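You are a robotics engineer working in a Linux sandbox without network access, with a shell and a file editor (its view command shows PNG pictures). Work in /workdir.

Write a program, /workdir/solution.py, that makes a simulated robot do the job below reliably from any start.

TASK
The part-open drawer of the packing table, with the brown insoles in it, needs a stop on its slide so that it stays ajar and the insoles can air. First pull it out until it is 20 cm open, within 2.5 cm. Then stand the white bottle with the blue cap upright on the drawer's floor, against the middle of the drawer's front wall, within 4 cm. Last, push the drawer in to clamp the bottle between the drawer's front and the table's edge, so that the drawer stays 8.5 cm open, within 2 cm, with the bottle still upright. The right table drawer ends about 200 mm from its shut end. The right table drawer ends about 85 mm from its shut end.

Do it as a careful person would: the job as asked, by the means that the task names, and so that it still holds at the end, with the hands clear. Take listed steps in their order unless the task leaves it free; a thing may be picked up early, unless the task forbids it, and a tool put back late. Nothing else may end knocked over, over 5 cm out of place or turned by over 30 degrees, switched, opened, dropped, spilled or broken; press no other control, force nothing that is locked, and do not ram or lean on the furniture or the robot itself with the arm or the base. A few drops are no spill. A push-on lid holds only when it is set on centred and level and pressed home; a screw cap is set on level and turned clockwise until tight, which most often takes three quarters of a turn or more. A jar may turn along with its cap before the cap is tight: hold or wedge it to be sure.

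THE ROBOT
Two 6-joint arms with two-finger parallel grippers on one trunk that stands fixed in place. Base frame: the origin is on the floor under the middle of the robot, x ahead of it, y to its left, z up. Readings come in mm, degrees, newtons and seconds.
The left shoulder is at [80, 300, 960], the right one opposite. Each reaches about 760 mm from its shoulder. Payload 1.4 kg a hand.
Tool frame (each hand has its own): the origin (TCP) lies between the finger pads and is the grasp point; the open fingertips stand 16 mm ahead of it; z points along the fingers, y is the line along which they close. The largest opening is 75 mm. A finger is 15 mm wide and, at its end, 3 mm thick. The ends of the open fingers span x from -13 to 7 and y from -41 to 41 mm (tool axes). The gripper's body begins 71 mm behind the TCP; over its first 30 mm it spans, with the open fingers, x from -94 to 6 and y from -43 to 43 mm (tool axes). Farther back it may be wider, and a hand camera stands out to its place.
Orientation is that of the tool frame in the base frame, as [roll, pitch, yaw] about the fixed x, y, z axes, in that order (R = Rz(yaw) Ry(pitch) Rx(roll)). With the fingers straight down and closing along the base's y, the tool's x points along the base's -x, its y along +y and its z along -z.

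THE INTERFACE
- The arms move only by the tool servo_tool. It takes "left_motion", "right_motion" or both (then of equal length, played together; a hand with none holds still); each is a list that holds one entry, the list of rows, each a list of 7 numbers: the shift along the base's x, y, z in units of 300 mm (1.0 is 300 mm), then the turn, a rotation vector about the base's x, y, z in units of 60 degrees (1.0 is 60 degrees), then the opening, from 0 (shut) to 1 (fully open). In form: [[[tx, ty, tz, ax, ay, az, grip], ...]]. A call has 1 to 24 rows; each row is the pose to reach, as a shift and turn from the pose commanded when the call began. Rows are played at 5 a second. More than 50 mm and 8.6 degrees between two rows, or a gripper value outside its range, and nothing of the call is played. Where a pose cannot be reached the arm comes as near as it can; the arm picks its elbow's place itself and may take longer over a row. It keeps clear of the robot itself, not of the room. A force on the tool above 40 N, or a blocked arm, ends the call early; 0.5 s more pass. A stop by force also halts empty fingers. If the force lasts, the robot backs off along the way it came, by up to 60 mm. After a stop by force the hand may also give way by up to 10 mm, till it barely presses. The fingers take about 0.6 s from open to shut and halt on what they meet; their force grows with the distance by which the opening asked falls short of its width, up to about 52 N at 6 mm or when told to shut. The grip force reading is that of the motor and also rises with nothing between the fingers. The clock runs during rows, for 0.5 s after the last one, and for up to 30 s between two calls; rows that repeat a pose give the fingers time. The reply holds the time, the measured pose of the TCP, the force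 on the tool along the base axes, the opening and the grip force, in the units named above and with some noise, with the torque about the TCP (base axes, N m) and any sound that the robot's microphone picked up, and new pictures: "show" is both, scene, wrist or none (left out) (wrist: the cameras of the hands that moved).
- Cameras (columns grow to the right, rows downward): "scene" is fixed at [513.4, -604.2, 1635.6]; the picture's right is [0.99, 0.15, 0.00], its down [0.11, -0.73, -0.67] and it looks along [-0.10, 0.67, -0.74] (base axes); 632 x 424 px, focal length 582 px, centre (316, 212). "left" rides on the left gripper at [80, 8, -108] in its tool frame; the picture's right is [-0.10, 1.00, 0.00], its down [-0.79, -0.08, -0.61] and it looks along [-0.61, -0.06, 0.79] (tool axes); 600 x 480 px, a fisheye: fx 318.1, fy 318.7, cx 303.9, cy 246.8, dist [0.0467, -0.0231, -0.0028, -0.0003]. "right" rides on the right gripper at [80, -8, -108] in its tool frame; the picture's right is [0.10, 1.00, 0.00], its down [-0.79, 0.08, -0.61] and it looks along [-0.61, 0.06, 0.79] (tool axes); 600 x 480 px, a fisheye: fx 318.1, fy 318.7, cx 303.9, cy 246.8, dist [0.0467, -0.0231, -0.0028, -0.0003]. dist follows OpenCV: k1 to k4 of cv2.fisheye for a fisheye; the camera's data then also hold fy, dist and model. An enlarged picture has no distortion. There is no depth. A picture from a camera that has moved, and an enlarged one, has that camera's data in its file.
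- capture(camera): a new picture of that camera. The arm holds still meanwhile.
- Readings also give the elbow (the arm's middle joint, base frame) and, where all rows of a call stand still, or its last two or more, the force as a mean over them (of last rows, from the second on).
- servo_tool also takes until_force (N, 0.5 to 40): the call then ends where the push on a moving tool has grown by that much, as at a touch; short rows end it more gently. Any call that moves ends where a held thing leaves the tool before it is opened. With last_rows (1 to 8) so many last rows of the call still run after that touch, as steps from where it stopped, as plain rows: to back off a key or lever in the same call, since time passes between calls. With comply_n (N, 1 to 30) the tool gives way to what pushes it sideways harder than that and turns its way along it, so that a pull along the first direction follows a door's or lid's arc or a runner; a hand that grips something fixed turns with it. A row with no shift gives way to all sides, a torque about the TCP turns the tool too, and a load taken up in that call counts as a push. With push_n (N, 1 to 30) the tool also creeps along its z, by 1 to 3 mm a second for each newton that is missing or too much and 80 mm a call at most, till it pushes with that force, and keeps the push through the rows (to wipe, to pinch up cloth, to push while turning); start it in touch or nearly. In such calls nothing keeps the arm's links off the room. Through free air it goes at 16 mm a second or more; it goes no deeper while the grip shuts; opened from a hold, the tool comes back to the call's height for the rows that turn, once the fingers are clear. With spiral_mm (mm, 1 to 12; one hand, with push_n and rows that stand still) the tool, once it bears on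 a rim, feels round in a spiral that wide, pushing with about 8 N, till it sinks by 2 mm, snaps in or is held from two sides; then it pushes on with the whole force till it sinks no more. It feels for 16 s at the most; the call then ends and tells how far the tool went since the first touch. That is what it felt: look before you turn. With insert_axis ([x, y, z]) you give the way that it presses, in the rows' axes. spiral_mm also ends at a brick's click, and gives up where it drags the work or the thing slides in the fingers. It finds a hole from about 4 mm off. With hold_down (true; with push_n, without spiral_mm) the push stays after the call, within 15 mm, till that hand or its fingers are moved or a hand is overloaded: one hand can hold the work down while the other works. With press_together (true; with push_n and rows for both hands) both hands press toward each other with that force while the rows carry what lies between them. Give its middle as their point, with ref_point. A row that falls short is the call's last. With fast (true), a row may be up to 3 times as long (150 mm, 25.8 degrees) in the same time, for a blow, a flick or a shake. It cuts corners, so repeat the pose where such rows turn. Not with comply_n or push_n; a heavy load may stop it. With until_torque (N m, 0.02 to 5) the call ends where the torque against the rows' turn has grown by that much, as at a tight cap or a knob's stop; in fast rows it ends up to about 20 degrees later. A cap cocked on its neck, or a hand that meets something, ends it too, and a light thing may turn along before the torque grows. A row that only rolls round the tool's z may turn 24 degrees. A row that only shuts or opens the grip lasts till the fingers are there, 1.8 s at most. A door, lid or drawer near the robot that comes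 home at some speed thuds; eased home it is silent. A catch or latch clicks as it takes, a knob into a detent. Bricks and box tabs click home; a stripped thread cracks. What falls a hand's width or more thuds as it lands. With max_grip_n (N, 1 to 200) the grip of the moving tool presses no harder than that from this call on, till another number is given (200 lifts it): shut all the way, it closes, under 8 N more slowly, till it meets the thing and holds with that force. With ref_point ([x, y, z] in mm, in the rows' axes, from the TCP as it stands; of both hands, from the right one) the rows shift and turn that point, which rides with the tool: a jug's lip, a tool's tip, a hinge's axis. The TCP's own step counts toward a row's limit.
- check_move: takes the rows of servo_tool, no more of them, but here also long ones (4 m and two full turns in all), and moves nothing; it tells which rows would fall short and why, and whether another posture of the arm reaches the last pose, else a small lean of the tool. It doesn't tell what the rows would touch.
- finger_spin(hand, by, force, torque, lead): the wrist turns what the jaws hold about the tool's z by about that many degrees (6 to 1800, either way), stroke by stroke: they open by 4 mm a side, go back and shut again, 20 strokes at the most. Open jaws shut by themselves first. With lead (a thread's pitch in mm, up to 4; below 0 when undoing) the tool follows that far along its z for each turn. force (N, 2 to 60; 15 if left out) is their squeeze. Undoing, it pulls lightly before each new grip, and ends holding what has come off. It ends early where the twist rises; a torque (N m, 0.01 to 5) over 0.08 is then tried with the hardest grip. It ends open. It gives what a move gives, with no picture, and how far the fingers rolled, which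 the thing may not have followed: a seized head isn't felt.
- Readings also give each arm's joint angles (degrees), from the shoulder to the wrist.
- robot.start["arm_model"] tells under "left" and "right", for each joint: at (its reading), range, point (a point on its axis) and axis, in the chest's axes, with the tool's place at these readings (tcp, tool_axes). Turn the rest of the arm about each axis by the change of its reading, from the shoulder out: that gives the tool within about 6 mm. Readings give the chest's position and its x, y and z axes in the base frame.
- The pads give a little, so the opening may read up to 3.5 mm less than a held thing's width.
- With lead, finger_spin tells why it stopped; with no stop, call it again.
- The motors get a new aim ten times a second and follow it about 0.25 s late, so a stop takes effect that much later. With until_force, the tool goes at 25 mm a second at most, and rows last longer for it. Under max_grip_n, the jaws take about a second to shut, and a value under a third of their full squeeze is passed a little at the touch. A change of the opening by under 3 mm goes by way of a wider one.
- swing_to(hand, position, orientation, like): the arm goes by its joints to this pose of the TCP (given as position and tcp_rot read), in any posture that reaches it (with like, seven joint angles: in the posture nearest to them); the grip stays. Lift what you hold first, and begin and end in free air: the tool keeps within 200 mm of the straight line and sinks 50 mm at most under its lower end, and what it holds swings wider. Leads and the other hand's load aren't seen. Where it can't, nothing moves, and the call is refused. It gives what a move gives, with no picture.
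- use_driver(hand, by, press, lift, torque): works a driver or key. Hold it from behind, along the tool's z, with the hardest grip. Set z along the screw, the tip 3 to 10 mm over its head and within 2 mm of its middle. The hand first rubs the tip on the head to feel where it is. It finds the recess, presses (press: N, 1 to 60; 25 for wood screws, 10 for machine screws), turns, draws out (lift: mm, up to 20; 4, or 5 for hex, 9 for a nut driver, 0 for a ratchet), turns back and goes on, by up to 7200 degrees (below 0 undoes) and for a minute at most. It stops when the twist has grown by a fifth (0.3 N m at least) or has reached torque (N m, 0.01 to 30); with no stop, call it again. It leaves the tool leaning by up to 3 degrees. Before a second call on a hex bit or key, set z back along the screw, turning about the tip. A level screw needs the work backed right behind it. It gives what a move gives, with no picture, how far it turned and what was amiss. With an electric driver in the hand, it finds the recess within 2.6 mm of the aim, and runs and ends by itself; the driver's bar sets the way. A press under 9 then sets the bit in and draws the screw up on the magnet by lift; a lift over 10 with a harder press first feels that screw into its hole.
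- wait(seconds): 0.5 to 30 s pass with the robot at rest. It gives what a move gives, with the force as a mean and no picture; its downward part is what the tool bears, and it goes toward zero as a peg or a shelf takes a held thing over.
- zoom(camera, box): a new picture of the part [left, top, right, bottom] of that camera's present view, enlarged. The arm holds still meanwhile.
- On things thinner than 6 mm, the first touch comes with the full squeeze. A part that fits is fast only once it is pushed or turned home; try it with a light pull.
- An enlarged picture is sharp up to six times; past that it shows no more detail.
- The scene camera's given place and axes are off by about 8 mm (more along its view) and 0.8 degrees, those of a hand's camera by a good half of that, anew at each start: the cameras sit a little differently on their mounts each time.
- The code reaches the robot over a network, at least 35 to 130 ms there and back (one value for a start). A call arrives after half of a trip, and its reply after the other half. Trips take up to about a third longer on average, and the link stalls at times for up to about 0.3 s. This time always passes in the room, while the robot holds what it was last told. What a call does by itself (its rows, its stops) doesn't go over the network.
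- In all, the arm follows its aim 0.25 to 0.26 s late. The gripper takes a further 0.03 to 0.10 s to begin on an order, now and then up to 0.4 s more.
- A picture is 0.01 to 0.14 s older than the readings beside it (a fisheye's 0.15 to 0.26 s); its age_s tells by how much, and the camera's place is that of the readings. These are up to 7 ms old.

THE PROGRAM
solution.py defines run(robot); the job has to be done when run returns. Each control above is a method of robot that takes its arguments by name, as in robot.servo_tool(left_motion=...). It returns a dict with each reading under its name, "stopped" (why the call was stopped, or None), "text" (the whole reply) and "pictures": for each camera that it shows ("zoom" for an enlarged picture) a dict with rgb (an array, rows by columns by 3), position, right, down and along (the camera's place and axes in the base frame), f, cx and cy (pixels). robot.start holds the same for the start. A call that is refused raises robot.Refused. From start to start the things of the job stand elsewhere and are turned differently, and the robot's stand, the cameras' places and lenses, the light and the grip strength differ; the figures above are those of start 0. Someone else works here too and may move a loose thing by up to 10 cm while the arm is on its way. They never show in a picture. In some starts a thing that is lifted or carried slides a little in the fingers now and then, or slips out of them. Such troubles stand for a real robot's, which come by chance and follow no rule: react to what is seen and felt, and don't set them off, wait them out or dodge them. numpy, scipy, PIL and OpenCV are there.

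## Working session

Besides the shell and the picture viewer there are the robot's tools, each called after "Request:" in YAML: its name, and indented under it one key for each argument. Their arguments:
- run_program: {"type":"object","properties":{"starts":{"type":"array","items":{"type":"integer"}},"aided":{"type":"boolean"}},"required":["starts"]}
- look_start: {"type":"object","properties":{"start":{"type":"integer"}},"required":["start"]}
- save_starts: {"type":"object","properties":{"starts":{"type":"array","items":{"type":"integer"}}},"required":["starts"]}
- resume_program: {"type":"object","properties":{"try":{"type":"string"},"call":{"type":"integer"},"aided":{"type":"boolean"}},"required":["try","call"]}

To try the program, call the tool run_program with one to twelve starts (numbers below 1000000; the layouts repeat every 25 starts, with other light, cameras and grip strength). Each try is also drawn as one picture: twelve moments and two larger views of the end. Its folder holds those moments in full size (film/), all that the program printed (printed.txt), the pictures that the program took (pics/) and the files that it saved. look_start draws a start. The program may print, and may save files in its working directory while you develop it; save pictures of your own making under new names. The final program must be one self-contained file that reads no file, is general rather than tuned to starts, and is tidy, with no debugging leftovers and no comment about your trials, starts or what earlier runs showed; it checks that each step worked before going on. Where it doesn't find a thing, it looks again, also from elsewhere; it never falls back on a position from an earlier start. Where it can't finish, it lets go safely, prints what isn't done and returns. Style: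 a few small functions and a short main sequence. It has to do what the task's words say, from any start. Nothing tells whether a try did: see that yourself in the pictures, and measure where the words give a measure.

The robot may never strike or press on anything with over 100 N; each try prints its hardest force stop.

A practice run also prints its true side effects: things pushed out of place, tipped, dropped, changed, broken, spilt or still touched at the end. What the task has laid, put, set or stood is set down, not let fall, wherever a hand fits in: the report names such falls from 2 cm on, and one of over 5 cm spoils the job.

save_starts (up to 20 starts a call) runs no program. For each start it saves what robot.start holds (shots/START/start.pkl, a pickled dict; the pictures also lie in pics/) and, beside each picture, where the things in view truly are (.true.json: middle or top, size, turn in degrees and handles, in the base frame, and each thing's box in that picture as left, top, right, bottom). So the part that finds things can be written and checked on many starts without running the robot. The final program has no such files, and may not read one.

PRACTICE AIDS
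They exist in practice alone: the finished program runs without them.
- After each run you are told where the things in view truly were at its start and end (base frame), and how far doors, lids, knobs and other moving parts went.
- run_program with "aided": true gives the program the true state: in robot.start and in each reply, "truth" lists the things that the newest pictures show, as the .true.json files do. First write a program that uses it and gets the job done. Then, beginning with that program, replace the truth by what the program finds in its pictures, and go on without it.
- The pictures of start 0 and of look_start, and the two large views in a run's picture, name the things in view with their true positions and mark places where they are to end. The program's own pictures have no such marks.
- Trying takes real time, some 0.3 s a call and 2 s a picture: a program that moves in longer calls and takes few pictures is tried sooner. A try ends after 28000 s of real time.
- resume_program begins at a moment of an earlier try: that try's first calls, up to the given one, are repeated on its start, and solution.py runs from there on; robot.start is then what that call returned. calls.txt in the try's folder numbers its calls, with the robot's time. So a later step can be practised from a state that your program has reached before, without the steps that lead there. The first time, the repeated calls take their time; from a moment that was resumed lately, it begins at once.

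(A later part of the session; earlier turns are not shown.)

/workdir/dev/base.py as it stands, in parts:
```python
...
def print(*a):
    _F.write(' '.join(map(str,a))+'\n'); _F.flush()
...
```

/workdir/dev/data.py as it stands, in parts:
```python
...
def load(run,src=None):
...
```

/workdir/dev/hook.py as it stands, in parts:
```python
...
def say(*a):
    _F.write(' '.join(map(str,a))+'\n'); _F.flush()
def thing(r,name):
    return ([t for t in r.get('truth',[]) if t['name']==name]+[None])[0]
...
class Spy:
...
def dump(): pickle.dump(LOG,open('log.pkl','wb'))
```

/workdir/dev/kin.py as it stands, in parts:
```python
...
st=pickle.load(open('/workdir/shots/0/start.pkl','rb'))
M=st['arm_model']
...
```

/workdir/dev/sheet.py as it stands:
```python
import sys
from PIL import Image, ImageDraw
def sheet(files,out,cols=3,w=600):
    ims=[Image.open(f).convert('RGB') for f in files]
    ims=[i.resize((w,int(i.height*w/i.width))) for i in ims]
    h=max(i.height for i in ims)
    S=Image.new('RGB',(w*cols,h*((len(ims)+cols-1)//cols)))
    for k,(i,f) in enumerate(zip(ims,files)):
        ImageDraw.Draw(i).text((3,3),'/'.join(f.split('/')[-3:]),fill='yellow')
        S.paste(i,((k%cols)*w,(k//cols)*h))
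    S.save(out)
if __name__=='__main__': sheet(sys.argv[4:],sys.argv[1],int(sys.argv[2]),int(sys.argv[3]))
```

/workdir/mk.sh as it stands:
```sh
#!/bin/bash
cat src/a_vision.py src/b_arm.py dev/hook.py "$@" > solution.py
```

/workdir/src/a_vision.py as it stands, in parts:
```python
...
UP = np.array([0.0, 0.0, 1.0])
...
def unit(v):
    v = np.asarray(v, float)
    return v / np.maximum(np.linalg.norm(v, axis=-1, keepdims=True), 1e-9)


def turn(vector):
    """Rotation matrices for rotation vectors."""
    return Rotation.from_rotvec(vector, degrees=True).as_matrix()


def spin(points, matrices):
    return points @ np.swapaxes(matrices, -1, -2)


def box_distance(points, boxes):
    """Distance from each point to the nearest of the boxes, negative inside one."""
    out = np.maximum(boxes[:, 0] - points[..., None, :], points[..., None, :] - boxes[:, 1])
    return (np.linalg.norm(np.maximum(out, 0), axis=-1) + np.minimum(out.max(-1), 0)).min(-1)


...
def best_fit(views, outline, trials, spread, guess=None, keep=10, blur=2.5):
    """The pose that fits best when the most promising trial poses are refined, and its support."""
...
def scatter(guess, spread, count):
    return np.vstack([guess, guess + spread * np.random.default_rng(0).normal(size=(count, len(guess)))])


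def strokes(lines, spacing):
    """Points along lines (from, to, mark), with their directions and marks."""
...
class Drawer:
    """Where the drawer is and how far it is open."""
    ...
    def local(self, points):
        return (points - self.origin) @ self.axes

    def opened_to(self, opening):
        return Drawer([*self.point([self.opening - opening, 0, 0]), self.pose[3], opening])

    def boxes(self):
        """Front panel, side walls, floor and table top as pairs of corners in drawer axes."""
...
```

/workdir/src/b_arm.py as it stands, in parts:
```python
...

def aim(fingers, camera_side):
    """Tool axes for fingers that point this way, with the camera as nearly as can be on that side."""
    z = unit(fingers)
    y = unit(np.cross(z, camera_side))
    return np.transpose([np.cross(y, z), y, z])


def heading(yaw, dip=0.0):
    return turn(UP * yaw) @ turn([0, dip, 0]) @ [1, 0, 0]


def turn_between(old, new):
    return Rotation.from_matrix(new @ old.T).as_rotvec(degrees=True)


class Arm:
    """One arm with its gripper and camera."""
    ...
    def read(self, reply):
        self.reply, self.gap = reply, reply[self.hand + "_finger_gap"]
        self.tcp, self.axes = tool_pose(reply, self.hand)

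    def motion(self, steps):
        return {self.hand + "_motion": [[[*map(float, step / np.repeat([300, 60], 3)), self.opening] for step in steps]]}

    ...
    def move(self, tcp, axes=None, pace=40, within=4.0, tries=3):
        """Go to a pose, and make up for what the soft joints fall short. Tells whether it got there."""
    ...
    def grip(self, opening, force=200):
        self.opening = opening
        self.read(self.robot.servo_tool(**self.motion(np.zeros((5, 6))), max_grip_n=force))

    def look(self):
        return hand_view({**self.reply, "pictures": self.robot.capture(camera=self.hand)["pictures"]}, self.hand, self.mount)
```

View /workdir/pics/a.png

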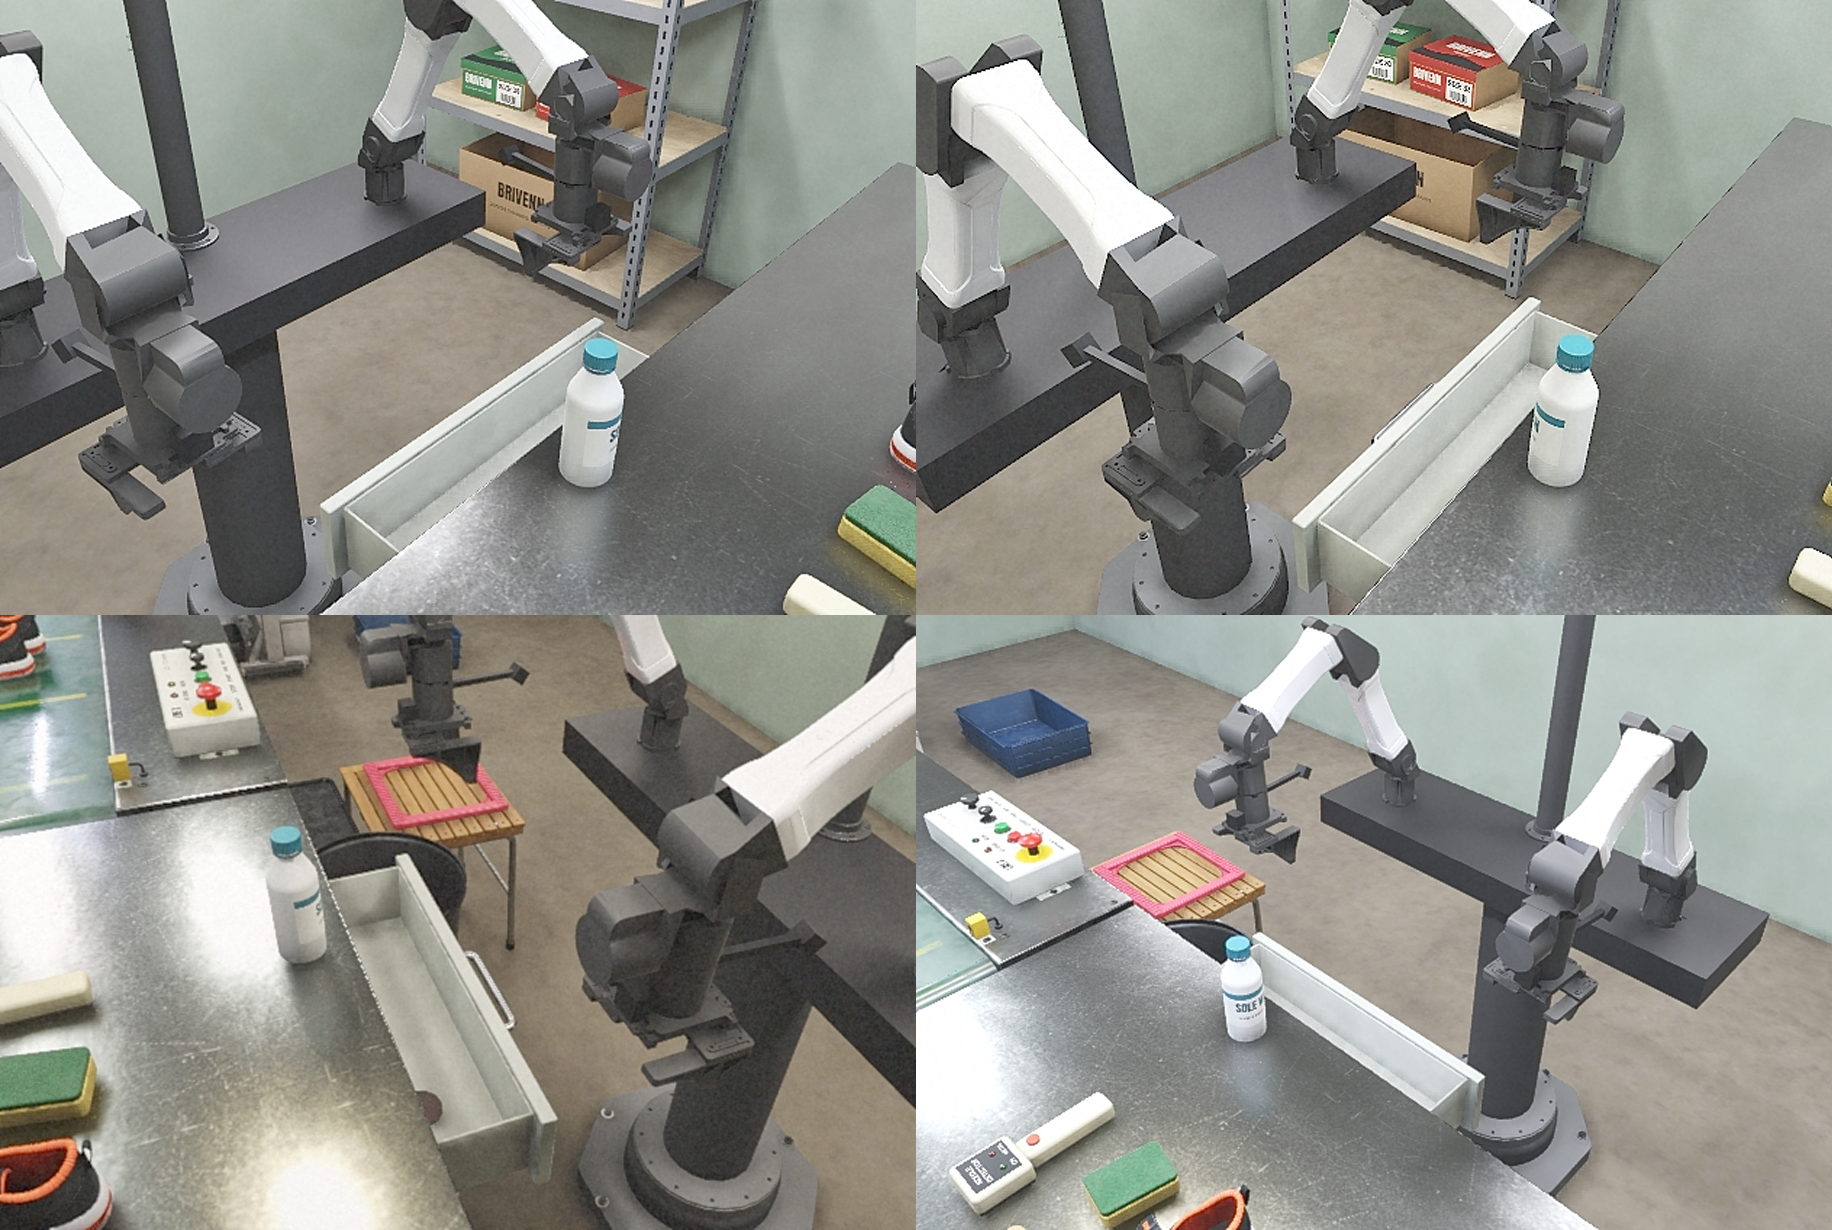

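```bash
cd /workdir; python - <<'E'
import sys; sys.path[:0]=['dev']
from kin import *
print({k:v for k,v in M['left'].items() if k not in('at','range','point','axis')})
print(st['chest position'],st['chest axes'])
s=open('src/b_arm.py').read()
s=s.replace('''    return Rotation.from_matrix(new @ old.T).as_rotvec(degrees=True)
''','''    return Rotation.from_matrix(new @ np.swapaxes(old, -1, -2)).as_rotvec(degrees=True)


def gripper_points(gap):
    """Points on the fingers, the gripper's body and the camera, in tool axes."""
    sections = [(-13, 3, 16), (-25, 8, -13), (-55, 23, -51), (-70, 23, -68)]
    rings = [[(x, side * (gap / 2 + y), z) for x, y in ((7, 0), (7, thick), (back, thick), (back, 0))]
             for side in (-1, 1) for back, thick, z in sections]
    lines = [(a, b, 0) for i in (0, 1, 2, 4, 5, 6) for a, b in zip(rings[i], rings[i + 1])]
    rings = [[(7, -50, z), (7, 50, z), (-94, 50, z), (-94, -50, z)] for z in (-71, -100, -150, -200)]
    rings += [[(x, y, -108 + z) for x, y in ((65, -22), (65, 22), (98, 22), (98, -22))] for z in (-14, 14)]
    lines += [(ring[i - 1], ring[i], 0) for ring in rings for i in range(4)] + [((0, 0, -120), (80, 0, -108), 0)]
    return np.vstack([strokes(lines, 14)[0], [line[0] for line in lines]])


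def clearance(drawer, tcps, axes, gap):
    """For each pose of the gripper, how far it stays from the furniture."""
    points = drawer.local(np.asarray(tcps)[..., None, :] + spin(gripper_points(gap), axes))
    return box_distance(points, drawer.boxes()).min(-1)
''')
s=s.replace('''    def motion(self''','''    def reaches(self, tcps, axes):
        """Which poses the arm's model reaches with room left in every joint."""
        start = self.robot.start
        model = {name: np.array(value, float) for name, value in start["arm_model"][self.hand].items()}
        chest = np.transpose(start["chest axes"])
        tcps, axes = (tcps - np.array(start["chest position"])) @ chest, chest.T @ axes
        spare = np.array([8, 8, 0, 25, 7, 8, 8])
        angles = np.tile(model["at"], (len(axes), 1))
        for _ in range(30):
            rotation, shift, joints = np.eye(3), np.zeros(3), []
            for axis, point, angle in zip(model["axis"], model["point"], (angles - model["at"]).T):
                joints.append((rotation @ axis, rotation @ point + shift))
                rotation = rotation @ turn(np.outer(angle, axis))
                shift = joints[-1][1] - rotation @ point
            tcp = rotation @ model["tcp"] + shift
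            miss = np.c_[tcps - tcp, 3 * turn_between(rotation @ model["tool_axes"].T, axes)]
            slopes = np.stack([np.c_[np.radians(np.cross(axis, tcp - point)), 3 * axis + 0 * tcp] for axis, point in joints], 1)
            step = np.linalg.solve(slopes @ slopes.transpose(0, 2, 1) + 0.3 * np.eye(7), slopes @ miss[..., None])
            angles = np.clip(angles + np.clip(step[..., 0], -15, 15), model["range"][:, 0] + spare, model["range"][:, 1] - spare)
        return np.linalg.norm(miss, axis=1) < 2

    def motion(self''')
open('src/b_arm.py','w').write(s)
E
cat > dev/sim.py <<'E'
import sys,pickle,time,json,glob; sys.path[:0]=['src','dev']
exec(''.join(open(f).read() for f in sorted(glob.glob('/workdir/src/[a-c]_*.py'))))
np.set_printoptions(precision=1,suppress=True,linewidth=200)
class Fake: start=pickle.load(open('/workdir/shots/0/start.pkl','rb'))
L,R=Arm(Fake,'left'),Arm(Fake,'right')
def dr(hx,hy,o): return Drawer([hx+51,hy,704,0,140]).opened_to(o)
E
cat > dev/t10.py <<'E'
exec(open('dev/sim.py').read())
t=time.time()
for z in (732,857,872,993,1015,868):
    out=[]
    for dip in (0,10,15,20,30,45,60,75,90,105,120):
        r=np.arange(200,900,10.); P=np.c_[60+r,300+0*r,z+0*r]; A=np.tile(aim(heading(0,dip),heading(0,dip+90)),(len(r),1,1))
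        ok=L.reaches(P,A); out.append((dip,int(r[ok].min()),int(r[ok].max())) if ok.any() else (dip,))
    print(z,out)
print(time.time()-t,len(gripper_points(40)))
E
python dev/t10.py
```

```text
{'slides': [False, False, False, False, False, False, False], 'tcp': [393.9, 299.6, -68.3], 'tool_axes': [[-0.9999, 0.0041, 0.0137], [0.004, 1.0, -0.0067], [-0.0137, -0.0066, -0.9999]]}
[-0.1, -0.1, 959.8] [[1.0, 0.0, 0.0], [0.0, 1.0, 0.0], [0.0, 0.0, 1.0]]
732 [(0, 620, 730), (10, 550, 740), (15, 510, 730), (20, 460, 730), (30, 390, 710), (45, 350, 670), (60, 300, 610), (75, 240, 550), (90, 200, 480), (105, 200, 420), (120, 200, 340)]
857 [(0, 560, 760), (10, 440, 760), (15, 440, 750), (20, 430, 740), (30, 390, 710), (45, 330, 660), (60, 250, 590), (75, 200, 530), (90, 200, 460), (105, 200, 370), (120, 200, 270)]
872 [(0, 540, 770), (10, 450, 760), (15, 440, 750), (20, 420, 740), (30, 390, 710), (45, 320, 650), (60, 240, 590), (75, 200, 520), (90, 200, 450), (105, 200, 360), (120, 200, 250)]
993 [(0, 440, 760), (10, 400, 740), (15, 380, 730), (20, 350, 710), (30, 220, 680), (45, 200, 610), (60, 200, 540), (75, 200, 460), (90, 200, 300), (105,), (120,)]
1015 [(0, 430, 760), (10, 380, 740), (15, 350, 720), (20, 310, 710), (30, 200, 670), (45, 200, 600), (60, 200, 520), (75, 200, 430), (90,), (105,), (120,)]
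868 [(0, 550, 770), (10, 450, 760), (15, 440, 750), (20, 420, 740), (30, 390, 710), (45, 320, 660), (60, 240, 590), (75, 200, 530), (90, 200, 450), (105, 200, 360), (120, 200, 260)]
1.8673267364501953 262
```

```bash
cd /workdir; python - <<'E'
s=open('src/b_arm.py').read()
a=s.index('def aim('); b=s.index('def turn_between')
s=s[:a]+'''def pointing(yaw, dip):
    """Tool axes for fingers that head along yaw and dip below the level, with the camera underneath."""
    return turn(UP * yaw) @ turn([0, 90 + dip, 0])


def bearing(direction):
    return np.degrees(np.arctan2(direction[1], direction[0]))


'''+s[b:]
open('src/b_arm.py','w').write(s)
E
cat > dev/e6.py <<'E'
def tb(robot):
    r=robot.capture(camera='scene')
    if not thing(r,'lid'): r=robot.capture(camera='left')
    c=np.array(thing(r,'lid')['centre']); return c,unit(c-thing(r,'sole wash bottle')['centre'])
def run(robot):
    robot=Spy(robot)
    robot.start=robot.servo_tool(left_motion=[[[0,0,0,0,0,0,1]]],right_motion=[[[0,0,0,0,0,0,1]]],show='both')
    L=Arm(robot,'left'); c,a=tb(robot); D=Drawer([413,-20,704,0,210])
    C=[(d,ps,turn(a*ps)@pointing(bearing(-a),d)) for d in(60,70,80,90) for ps in(-20,-10,0,10,20,30)]
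    A=np.array([x[2] for x in C]); cl=np.min([clearance(D,c-k*A[:,:,2],A,46) for k in(0,30,60,90)],0); ok=L.reaches(c+0*A[:,0],A)&L.reaches(c-100*A[:,:,2],A)
    say([(x[0],x[1],round(k),o) for x,k,o in zip(C,cl.tolist(),ok.tolist())])
    G=A[np.argmax(cl-100*~ok)]; L.opening=.62
    L.move(c-110*G[:,2],G); v=L.look()
    sp=np.array([10,10,10,.07,.07,.07]); g=np.r_[c,a]; p,sc=best_fit([v],bottle_outline,scatter(g,sp,3000),sp,g,blur=4); say(p-g,sc)
    L.move(p[:3]-45*G[:,2],G,tries=2); v=L.look()
    p,sc=best_fit([v],bottle_outline,scatter(p,sp,3000),sp,p,blur=4); say(p-g,sc)
    L.move(p[:3],G,pace=15,within=2,tries=2); L.look()
    L.grip(0,FORCE); L.look(); tb(robot)
    p0=L.tcp; spot=np.array([413+85,40,704+168]); E=pointing(-40,50); rv=turn_between(G,E)
    for f in (.2,.4,.6,.8,1):
        L.move(p0+(spot-p0)*[f,f,np.sin(f*np.pi/2)],turn(rv*f*f)@G,pace=12,tries=2); tb(robot); L.look()
    L.move(spot-[0,0,20],E,pace=6,tries=2); tb(robot)
    L.grip(1); tb(robot); L.shift(-60*E[:,2]); tb(robot); dump()
FORCE=5
E
./mk.sh dev/e6.py
```

```text
(no output)
```

Request:
resume_program:
  try: "009_start1"
  call: 33
  aided: true

```text
start 1: the program crashed; ended at 41 s after 2 calls; force stops 0; side effects: wash bottle tipped; wash bottle was dropped, not set down; picture: runs/011_start1/film.png
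truly, at the start (base frame, mm): right table drawer middle [609.0, -20.0, 732.0], slid to 140.0 (shut 0.0, open 340.0); sole wash bottle middle [638.0, -59.0, 919.0], turned -13.0 degrees; lid middle [638.0, -59.0, 993.0], turned -13.0 degrees; right insole middle [645.0, 99.0, 709.0], turned -92.0 degrees; right insole middle [651.0, 101.0, 706.0], turned -89.0 degrees; emergency stop button middle [679.0, -622.0, 929.0], slid to 0.0 (shut 0.0, open 8.0); left insole middle [752.0, -129.0, 706.0], turned -90.0 degrees
truly, at the end (base frame, mm): right table drawer middle [539.0, -20.0, 732.0], slid to 209.8 (shut 0.0, open 340.0); sole wash bottle middle [463.0, 64.0, 732.0], turned 13.0 degrees; inside of the right drawer top [613.0, -20.0, 704.0], turned -90.0 degrees; lid middle [446.0, 137.0, 732.0], turned 13.0 degrees; right insole middle [582.0, 102.0, 709.0], turned -95.0 degrees; right insole middle [584.0, 101.0, 706.0], turned -89.0 degrees; left insole middle [683.0, -129.0, 706.0], turned -90.0 degrees; left table drawer middle [749.0, 600.0, 732.0], slid to 0.0 (shut 0.0, open 340.0); left insole middle [689.0, -11.0, 706.0], turned -90.0 degrees
truly, parts that move: right table drawer slides from 0 (shut) to 340 (open) mm: 140 at the start, 140 to 209.8 on the way, 209.8 at the end; emergency stop button slides from 0 (shut) to 8 (open) mm: 0 at the start, 0 to 0 on the way, 0 at the end; left table drawer slides from 0 (shut) to 340 (open) mm: 0 at the start, 0 to 0 on the way, 0 at the end
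Traceback (most recent call last):
  File "solution.py", line 441, in run
    A=np.array([x[2] for x in C]); cl=np.min([clearance(D,c-k*A[:,:,2],A,46) for k in(0,30,60,90)],0); ok=L.reaches(c+0*A[:,0],A)&L.reaches(c-100*A[:,:,2],A)
                                                                                                          ~~~~~~~~~^^^^^^^^^^^^^^
  File "solution.py", line 356, in reaches
    model = {name: np.array(value, float) for name, value in start["arm_model"][self.hand].items()}
                                                             ~~~~~^^^^^^^^^^^^^
KeyError: 'arm_model'
```

```bash
cd /workdir; cat runs/011_start1/trace.txt | cut -c1-450; python dev/sheet.py pics/a.png 4 450 $(ls runs/011_start1/pics/*left.png | tail -9)
```

```text
1 L t 41.0 1 d [0 0 0] [0 0 0] -> [472.0, 311.4, 915.2] [-179.8, 29.9, 90.1] F [-3.9, 0.3, -0.5] gap 75.1 0.0 
1 R t 41.0 1 d [0 0 0] [0 0 0] -> [400.3, -250.3, 949.3] [-179.8, 16.5, -179.9] F [0.1, 1.4, -1.8] gap 75.1 0.1 
2 capture {'camera': 'scene'} B[463.0, 64.0, 732.0] tilt 90 cap[446.0, 137.0, 732.0] open 209.8
```

View /workdir/pics/a.png

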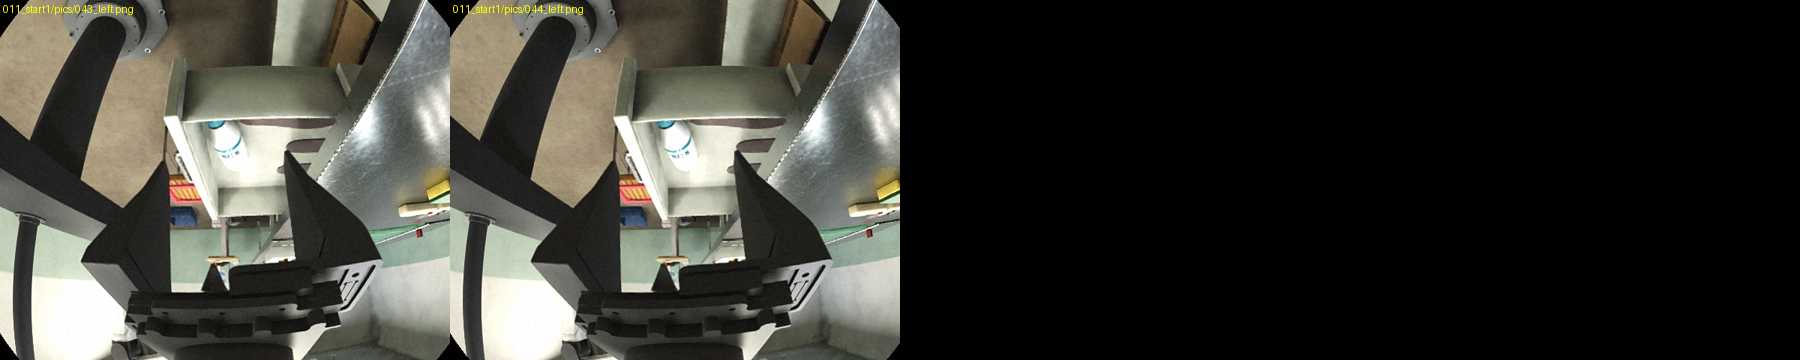

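```bash
cd /workdir; python - <<'E'
import pickle
st=pickle.load(open('shots/0/start.pkl','rb'))
s=open('dev/hook.py').read()
s+="MODEL="+repr({k:st[k] for k in('arm_model','chest position','chest axes')})+'''
def resumed(robot):
    robot=Spy(robot)
    if 'arm_model' not in robot.start or len(robot.start['pictures'])<3:
        g=[min(1,robot.start.get(h+'_finger_gap',75)/75) for h in('left','right')]
        robot.start={**MODEL,**robot.servo_tool(left_motion=[[[0,0,0,0,0,0,g[0]]]],right_motion=[[[0,0,0,0,0,0,g[1]]]],show='both')}
    return robot
'''
open('dev/hook.py','w').write(s)
s=open('dev/e6.py').read().split('\n')
s=[l for l in s if 'robot.start=robot.servo' not in l]
open('dev/e6.py','w').write('\n'.join(s).replace('Spy(robot)','resumed(robot)'))
E
./mk.sh dev/e6.py
```

```text
(no output)
```

Request:
resume_program:
  try: "009_start1"
  call: 33
  aided: true

```text
start 1: the program ran to its end; ended at 69 s after 36 calls; force stops 0; side effects: wash bottle tipped; wash bottle was dropped, not set down; picture: runs/012_start1/film.png
truly, at the start (base frame, mm): right table drawer middle [609.0, -20.0, 732.0], slid to 140.0 (shut 0.0, open 340.0); sole wash bottle middle [638.0, -59.0, 919.0], turned -13.0 degrees; lid middle [638.0, -59.0, 993.0], turned -13.0 degrees; right insole middle [645.0, 99.0, 709.0], turned -92.0 degrees; right insole middle [651.0, 101.0, 706.0], turned -89.0 degrees; emergency stop button middle [679.0, -622.0, 929.0], slid to 0.0 (shut 0.0, open 8.0); left insole middle [752.0, -129.0, 706.0], turned -90.0 degrees
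truly, at the end (base frame, mm): right table drawer middle [539.0, -20.0, 732.0], slid to 209.8 (shut 0.0, open 340.0); sole wash bottle middle [458.0, 54.0, 731.0], turned 17.0 degrees; inside of the right drawer top [613.0, -20.0, 704.0], turned -90.0 degrees; lid middle [437.0, 126.0, 731.0], turned 17.0 degrees; right insole middle [582.0, 102.0, 709.0], turned -95.0 degrees; right insole middle [584.0, 101.0, 706.0], turned -89.0 degrees; left insole middle [689.0, -11.0, 706.0], turned -90.0 degrees; left insole middle [683.0, -129.0, 706.0], turned -90.0 degrees
truly, parts that move: right table drawer slides from 0 (shut) to 340 (open) mm: 140 at the start, 140 to 209.8 on the way, 209.8 at the end; emergency stop button slides from 0 (shut) to 8 (open) mm: 0 at the start, 0 to 0 on the way, 0 at the end; left table drawer slides from 0 (shut) to 340 (open) mm: 0 at the start, 0 to 0 on the way, 0 at the end
```

```bash
cd /workdir; cat runs/012_start1/trace.txt | cut -c1-450; python dev/sheet.py pics/a.png 4 450 $(ls runs/012_start1/pics/*left.png | tail -9)
```

```text
1 L t 41.0 1 d [0 0 0] [0 0 0] -> [472.0, 311.4, 915.2] [-179.8, 29.9, 90.1] F [-3.9, 0.3, -0.5] gap 75.1 0.0 
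1 R t 41.0 1 d [0 0 0] [0 0 0] -> [400.3, -250.3, 949.3] [-179.8, 16.5, -179.9] F [0.1, 1.4, -1.8] gap 75.1 0.1 
2 capture {'camera': 'scene'} B[463.0, 64.0, 732.0] tilt 90 cap[446.0, 137.0, 732.0] open 209.8
[(60, -20, -8, True), (60, -10, -8, True), (60, 0, -7, True), (60, 10, -8, True), (60, 20, -3, True), (60, 30, -1, False), (70, -20, -8, True), (70, -10, -8, True), (70, 0, -8, True), (70, 10, -8, True), (70, 20, 1, True), (70, 30, 0, False), (80, -20, -8, True), (80, -10, -8, True), (80, 0, -8, True), (80, 10, -6, True), (80, 20, 3, False), (80, 30, 0, False), (90, -20, -8, True), (90, -10, -8, True), (90, 0, -6, True), (90, 10, -4, True), (90, 
3 L t 42.9 5 d [  -0.1 -129.7  -86.1] [ 7.5 20.8 11.2] -> [472.7, 182.1, 832.2] [-159.3, 19.9, 110.0] F [-8.5, 0.9, 0.1] gap 47.0 0.0 
4 capture {'camera': 'left'} B[463.0, 64.0, 732.0] tilt 90 cap[446.0, 137.0, 732.0] open 209.8
[-0.6 -3.1 -1.9  0.   0.  -0. ] 0.5577979825442072
5 L t 44.4 3 d [-16.7 -29.9 -62.3] [0.9 0.8 0. ] -> [458.0, 149.7, 772.3] [-158.8, 18.9, 110.1] F [0.7, 0.1, 1.3] gap 47.0 0.0 
6 L t 45.4 2 d [-2.   2.5 -2.4] [0.2 0.  0.1] -> [454.3, 151.5, 767.0] [-158.3, 18.6, 110.5] F [0.9, -0.3, 1.1] gap 47.0 0.0 
7 capture {'camera': 'left'} B[463.0, 64.0, 732.0] tilt 90 cap[446.0, 137.0, 732.0] open 209.8
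[  5.2 -20.2  22.8   0.1  -0.    0.1] 0.28915512758082196
8 L t 47.2 4 d [ -3.1 -34.7 -12.2] [ 0.  -0.5 -0.1] -> [449.2, 118.2, 754.3] [-158.7, 18.2, 110.1] F [-2.0, 0.5, 0.5] gap 47.0 0.1 
9 L t 48.2 2 d [ 2.  -1.4  0.5] [-0.5 -0.3  0.1] -> [452.2, 117.4, 753.4] [-159.2, 18.7, 110.3] F [-2.8, 0.9, 1.0] gap 47.0 0.0 
10 capture {'camera': 'left'} B[460.0, 64.0, 732.0] tilt 90 cap[443.0, 136.0, 732.0] open 209.8
11 L t 52.5 5 d [0. 0. 0.] [0. 0. 0.] -> [448.1, 115.8, 756.9] [-158.0, 18.4, 111.0] F [-4.2, 1.3, 3.1] gap 0.0 45.4 
12 capture {'camera': 'left'} B[458.0, 55.0, 732.0] tilt 93 cap[436.0, 126.0, 728.0] open 209.8
13 capture {'camera': 'scene'} B[458.0, 55.0, 732.0] tilt 93 cap[436.0, 126.0, 728.0] open 209.8
14 L t 54.4 5 d [ 10.  -15.2  35.6] [-0.3 -2.   1.1] -> [456.6, 105.0, 774.7] [-159.3, 18.9, 111.1] F [1.2, -0.6, -2.5] gap 0.0 45.3 
15 L t 55.6 3 d [ 1.5 -4.4 17.8] [-0.3 -0.6  0.5] -> [459.6, 97.6, 794.4] [-160.1, 19.4, 111.7] F [1.2, -0.7, -2.3] gap 0.0 45.6 
16 capture {'camera': 'scene'} B[458.0, 54.0, 731.0] tilt 91 cap[437.0, 126.0, 731.0] open 209.8
17 capture {'camera': 'left'} B[458.0, 54.0, 731.0] tilt 91 cap[437.0, 126.0, 731.0] open 209.8
18 L t 57.3 4 d [  8.5 -12.1  30.2] [-0.9 -3.1  4.4] -> [469.7, 85.6, 827.4] [-162.9, 21.6, 115.1] F [8.1, -1.1, -0.8] gap 0.0 45.7 
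19 capture {'camera': 'scene'} B[458.0, 54.0, 731.0] tilt 91 cap[437.0, 126.0, 731.0] open 209.8
20 capture {'camera': 'left'} B[458.0, 54.0, 731.0] tilt 91 cap[437.0, 126.0, 731.0] open 209.8
21 L t 58.9 4 d [  8.3 -15.3  22.6] [-1.3 -5.4  8. ] -> [480.5, 69.4, 851.4] [-167.6, 25.6, 121.0] F [6.4, -1.8, -0.2] gap 0.0 45.6 
22 capture {'camera': 'scene'} B[458.0, 54.0, 731.0] tilt 91 cap[437.0, 126.0, 731.0] open 209.8
23 capture {'camera': 'left'} B[458.0, 54.0, 731.0] tilt 91 cap[437.0, 126.0, 731.0] open 209.8
24 L t 60.4 3 d [  7.5 -14.2  15. ] [-1.7 -7.4 11.3] -> [488.3, 55.0, 866.1] [-173.8, 31.0, 129.5] F [3.2, -0.8, -0.1] gap 0.0 44.6 
25 capture {'camera': 'scene'} B[458.0, 54.0, 731.0] tilt 91 cap[437.0, 126.0, 731.0] open 209.8
26 capture {'camera': 'left'} B[458.0, 54.0, 731.0] tilt 91 cap[437.0, 126.0, 731.0] open 209.8
27 L t 62.0 4 d [  9.7 -15.    5.9] [-2.8 -9.9 14.1] -> [498.2, 40.4, 870.9] [179.9, 39.8, 139.9] F [5.0, -2.7, -0.2] gap 0.0 45.4 
28 capture {'camera': 'scene'} B[458.0, 54.0, 731.0] tilt 91 cap[437.0, 126.0, 731.0] open 209.8
29 capture {'camera': 'left'} B[458.0, 54.0, 731.0] tilt 91 cap[437.0, 126.0, 731.0] open 209.8
30 L t 63.9 5 d [ -0.2  -0.4 -18.9] [-0.2 -0.1  0. ] -> [500.2, 39.0, 865.9] [179.5, 41.4, 139.7] F [-0.1, 0.1, 2.7] gap 0.0 45.4 
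31 L t 65.3 4 d [ -2.2   1.  -13.9] [ 0.6  1.3 -0. ] -> [496.0, 39.8, 851.3] [179.8, 40.0, 140.1] F [1.2, 0.7, 1.2] gap 0.0 44.6 
32 capture {'camera': 'scene'} B[458.0, 54.0, 731.0] tilt 91 cap[437.0, 126.0, 731.0] open 209.8
33 L t 67.5 5 d [0. 0. 0.] [0. 0. 0.] -> [495.3, 39.5, 850.2] [179.9, 39.8, 140.1] F [-1.2, 0.9, 1.6] gap 75.1 0.1 
34 capture {'camera': 'scene'} B[458.0, 54.0, 731.0] tilt 91 cap[437.0, 126.0, 731.0] open 209.8
35 L t 68.8 3 d [-29.5  24.8  46. ] [0. 0. 0.] -> [467.3, 61.3, 888.0] [179.9, 39.4, 140.3] F [2.2, -3.1, 0.3] gap 75.1 0.0 
36 capture {'camera': 'scene'} B[458.0, 54.0, 731.0] tilt 91 cap[437.0, 126.0, 731.0] open 209.8
```

View /workdir/pics/a.png

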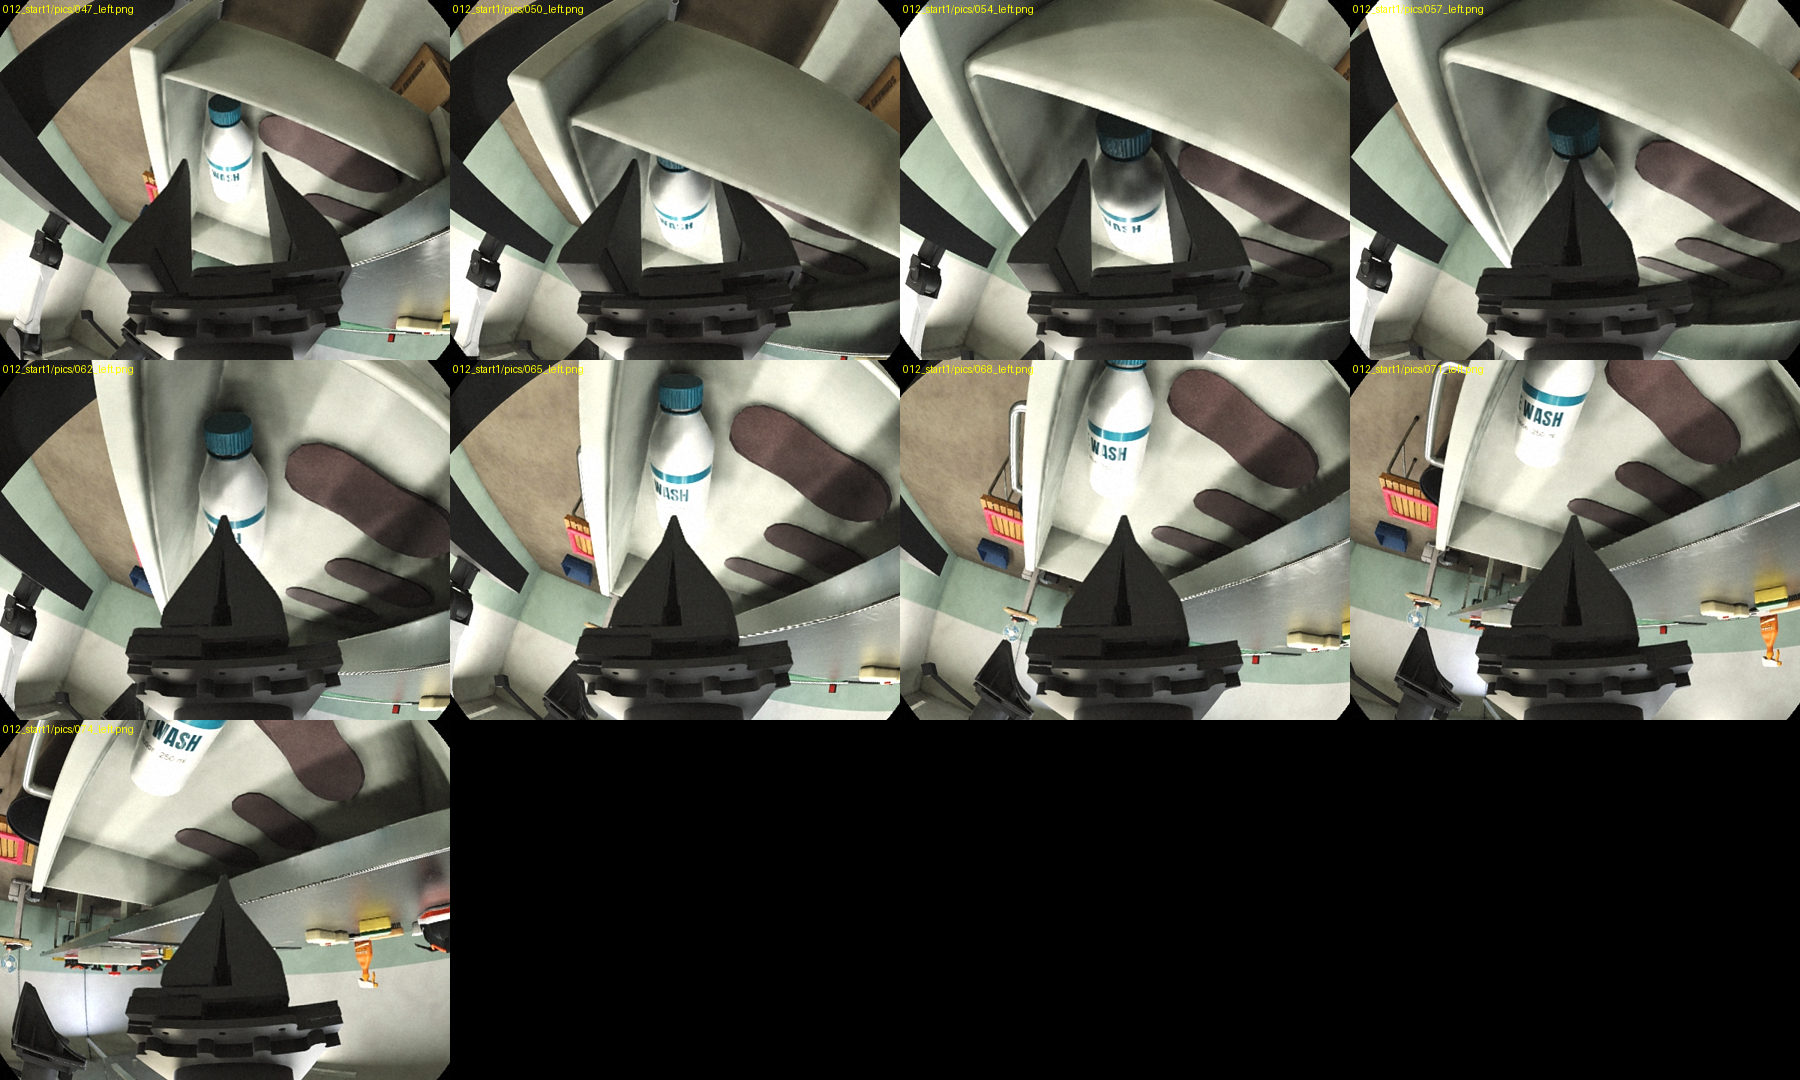

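```bash
cd /workdir; sed -i '/L.move(p\[:3\]-45/d; /scatter(p,sp,3000)/d' dev/e6.py; sed -i 's/    say(\[(x.*//' dev/e6.py; ./mk.sh dev/e6.py
```

```text
(no output)
```

Request:
resume_program:
  try: "009_start1"
  call: 33
  aided: true

```text
start 1: the program ran to its end; ended at 70 s after 36 calls; force stops 0; side effects: none; picture: runs/013_start1/film.png
truly, at the start (base frame, mm): right table drawer middle [609.0, -20.0, 732.0], slid to 140.0 (shut 0.0, open 340.0); sole wash bottle middle [638.0, -59.0, 919.0], turned -13.0 degrees; lid middle [638.0, -59.0, 993.0], turned -13.0 degrees; right insole middle [645.0, 99.0, 709.0], turned -92.0 degrees; right insole middle [651.0, 101.0, 706.0], turned -89.0 degrees; emergency stop button middle [679.0, -622.0, 929.0], slid to 0.0 (shut 0.0, open 8.0); left insole middle [752.0, -129.0, 706.0], turned -90.0 degrees
truly, at the end (base frame, mm): right table drawer middle [538.0, -20.0, 732.0], slid to 210.4 (shut 0.0, open 340.0); sole wash bottle middle [510.0, 31.0, 783.0], turned 5.0 degrees; inside of the right drawer top [613.0, -20.0, 704.0], turned -90.0 degrees; lid middle [510.0, 31.0, 857.0], turned 5.0 degrees; right insole middle [581.0, 102.0, 709.0], turned -95.0 degrees; right insole middle [583.0, 101.0, 706.0], turned -89.0 degrees; left insole middle [688.0, -11.0, 706.0], turned -90.0 degrees; left insole middle [682.0, -129.0, 706.0], turned -90.0 degrees
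truly, parts that move: right table drawer slides from 0 (shut) to 340 (open) mm: 140 at the start, 140 to 210.4 on the way, 210.4 at the end; emergency stop button slides from 0 (shut) to 8 (open) mm: 0 at the start, 0 to 0 on the way, 0 at the end; left table drawer slides from 0 (shut) to 340 (open) mm: 0 at the start, 0 to 0 on the way, 0 at the end
```

```bash
cd /workdir; grep -v "'scene'" runs/013_start1/trace.txt | cut -c1-250 | tail -28;  tail -1 runs/013_start1/trace.txt; python dev/sheet.py pics/a.png 4 450 $(ls runs/013_start1/pics/*left.png | tail -8)
```

```text
1 L t 41.0 1 d [0 0 0] [0 0 0] -> [472.0, 311.4, 915.2] [-179.8, 29.9, 90.1] F [-3.9, 0.3, -0.5] gap 75.1 0.0 
1 R t 41.0 1 d [0 0 0] [0 0 0] -> [400.3, -250.3, 949.3] [-179.8, 16.5, -179.9] F [0.1, 1.4, -1.8] gap 75.1 0.1 
3 L t 42.9 5 d [  -0.1 -129.7  -86.1] [ 7.5 20.8 11.2] -> [472.6, 181.5, 831.9] [-159.2, 19.9, 109.8] F [-7.2, 0.7, 0.1] gap 47.0 0.0 
4 capture {'camera': 'left'} B[463.0, 64.0, 732.0] tilt 90 cap[446.0, 137.0, 732.0] open 209.8
[-0.7 -3.  -2.   0.   0.  -0. ] 0.5884202979851709
5 L t 45.7 9 d [ -27.3  -47.5 -101.9] [1.  0.7 0.3] -> [449.4, 129.8, 731.2] [-159.4, 18.9, 110.4] F [0.0, 0.5, 1.6] gap 47.0 0.0 
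6 L t 46.7 2 d [-4.1  4.2 -1.2] [-0.   0.6 -0.4] -> [449.2, 131.5, 728.8] [-159.5, 19.0, 110.2] F [2.4, -1.1, 1.5] gap 47.0 0.0 
7 capture {'camera': 'left'} B[462.0, 64.0, 732.0] tilt 90 cap[446.0, 137.0, 732.0] open 210.3
8 L t 49.6 5 d [0. 0. 0.] [0. 0. 0.] -> [442.9, 134.0, 727.8] [-158.3, 18.2, 110.3] F [-2.3, 0.3, 1.3] gap 30.7 6.2 
9 capture {'camera': 'left'} B[464.0, 65.0, 732.0] tilt 90 cap[445.0, 137.0, 732.0] open 210.4
11 L t 51.7 6 d [ 11.  -18.8  44.6] [-0.6 -1.8  1.7] -> [447.4, 122.3, 755.9] [-158.6, 18.1, 111.9] F [-0.2, 0.9, -4.8] gap 30.7 4.7 
12 L t 52.9 3 d [ 6.5 -7.1 16.5] [-0.8 -1.6 -0. ] -> [456.1, 112.9, 773.5] [-160.1, 19.3, 111.3] F [-0.3, 0.7, -2.1] gap 30.7 5.5 
14 capture {'camera': 'left'} B[470.0, 48.0, 754.0] tilt 71 cap[459.0, 117.0, 778.0] open 210.4
15 L t 54.7 5 d [  8.8 -16.5  39.1] [-1.  -3.1  4.8] -> [464.2, 97.0, 812.2] [-162.7, 21.6, 115.3] F [7.1, -2.6, -2.4] gap 30.7 5.8 
17 capture {'camera': 'left'} B[472.0, 42.0, 773.0] tilt 51 cap[467.0, 100.0, 819.0] open 210.4
18 L t 57.1 5 d [ 11.8 -19.4  32.3] [-1.2 -5.5  7.9] -> [473.5, 80.2, 840.2] [-166.9, 23.4, 121.7] F [5.4, -1.3, -3.5] gap 31.3 4.3 
19 L t 58.1 2 d [ 2.5 -2.6  4.3] [-1.3 -1.4 -0.2] -> [477.3, 76.8, 846.2] [-167.8, 25.4, 121.1] F [2.3, 0.3, -2.9] gap 31.3 4.5 
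21 capture {'camera': 'left'} B[481.0, 45.0, 785.0] tilt 22 cap[484.0, 72.0, 854.0] open 210.4
22 L t 59.8 4 d [  9.7 -18.   18.7] [-2.  -7.4 11.1] -> [484.6, 59.7, 861.7] [-173.2, 30.7, 129.4] F [6.7, -2.2, -2.7] gap 31.3 5.5 
23 L t 60.8 2 d [ 2.4 -0.9  3.2] [-0.3 -0.5  0.3] -> [486.3, 59.3, 863.0] [-173.5, 31.2, 129.4] F [4.5, -2.5, -3.6] gap 31.3 3.9 
25 capture {'camera': 'left'} B[495.0, 39.0, 795.0] tilt 10 cap[495.0, 52.0, 869.0] open 210.4
26 L t 62.4 4 d [ 11.7 -19.3   9. ] [ -2.5 -10.   14.4] -> [495.6, 40.4, 868.4] [179.6, 39.1, 139.5] F [4.2, -2.0, -1.9] gap 31.0 3.4 
27 L t 63.4 2 d [ 2.4 -0.4  3.6] [-0.8 -0.5  0.2] -> [497.8, 39.8, 871.5] [179.9, 39.8, 140.1] F [4.4, -1.0, -3.3] gap 31.0 2.3 
29 capture {'camera': 'left'} B[511.0, 31.0, 800.0] tilt 3 cap[509.0, 34.0, 874.0] open 210.4
30 L t 65.3 5 d [  0.2   0.2 -19.5] [-0.2 -0.1 -0.2] -> [499.1, 38.7, 865.5] [179.5, 41.3, 139.7] F [2.0, -1.3, -1.0] gap 31.0 2.7 
31 L t 66.7 4 d [ -1.1   1.3 -13.5] [ 0.5  1.2 -0. ] -> [497.9, 39.9, 854.6] [179.7, 40.6, 140.0] F [-0.7, 0.0, -1.0] gap 31.0 2.8 
33 L t 68.8 5 d [0. 0. 0.] [0. 0. 0.] -> [502.0, 36.5, 858.2] [179.9, 42.0, 139.8] F [-4.4, 1.4, -0.7] gap 74.8 0.0 
35 L t 70.2 3 d [-29.5  24.8  46. ] [0. 0. 0.] -> [478.6, 57.2, 907.0] [179.5, 43.1, 139.7] F [3.4, -1.8, -0.7] gap 74.8 0.0 
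36 capture {'camera': 'scene'} B[510.0, 31.0, 783.0] tilt 0 cap[510.0, 31.0, 857.0] open 210.4
```

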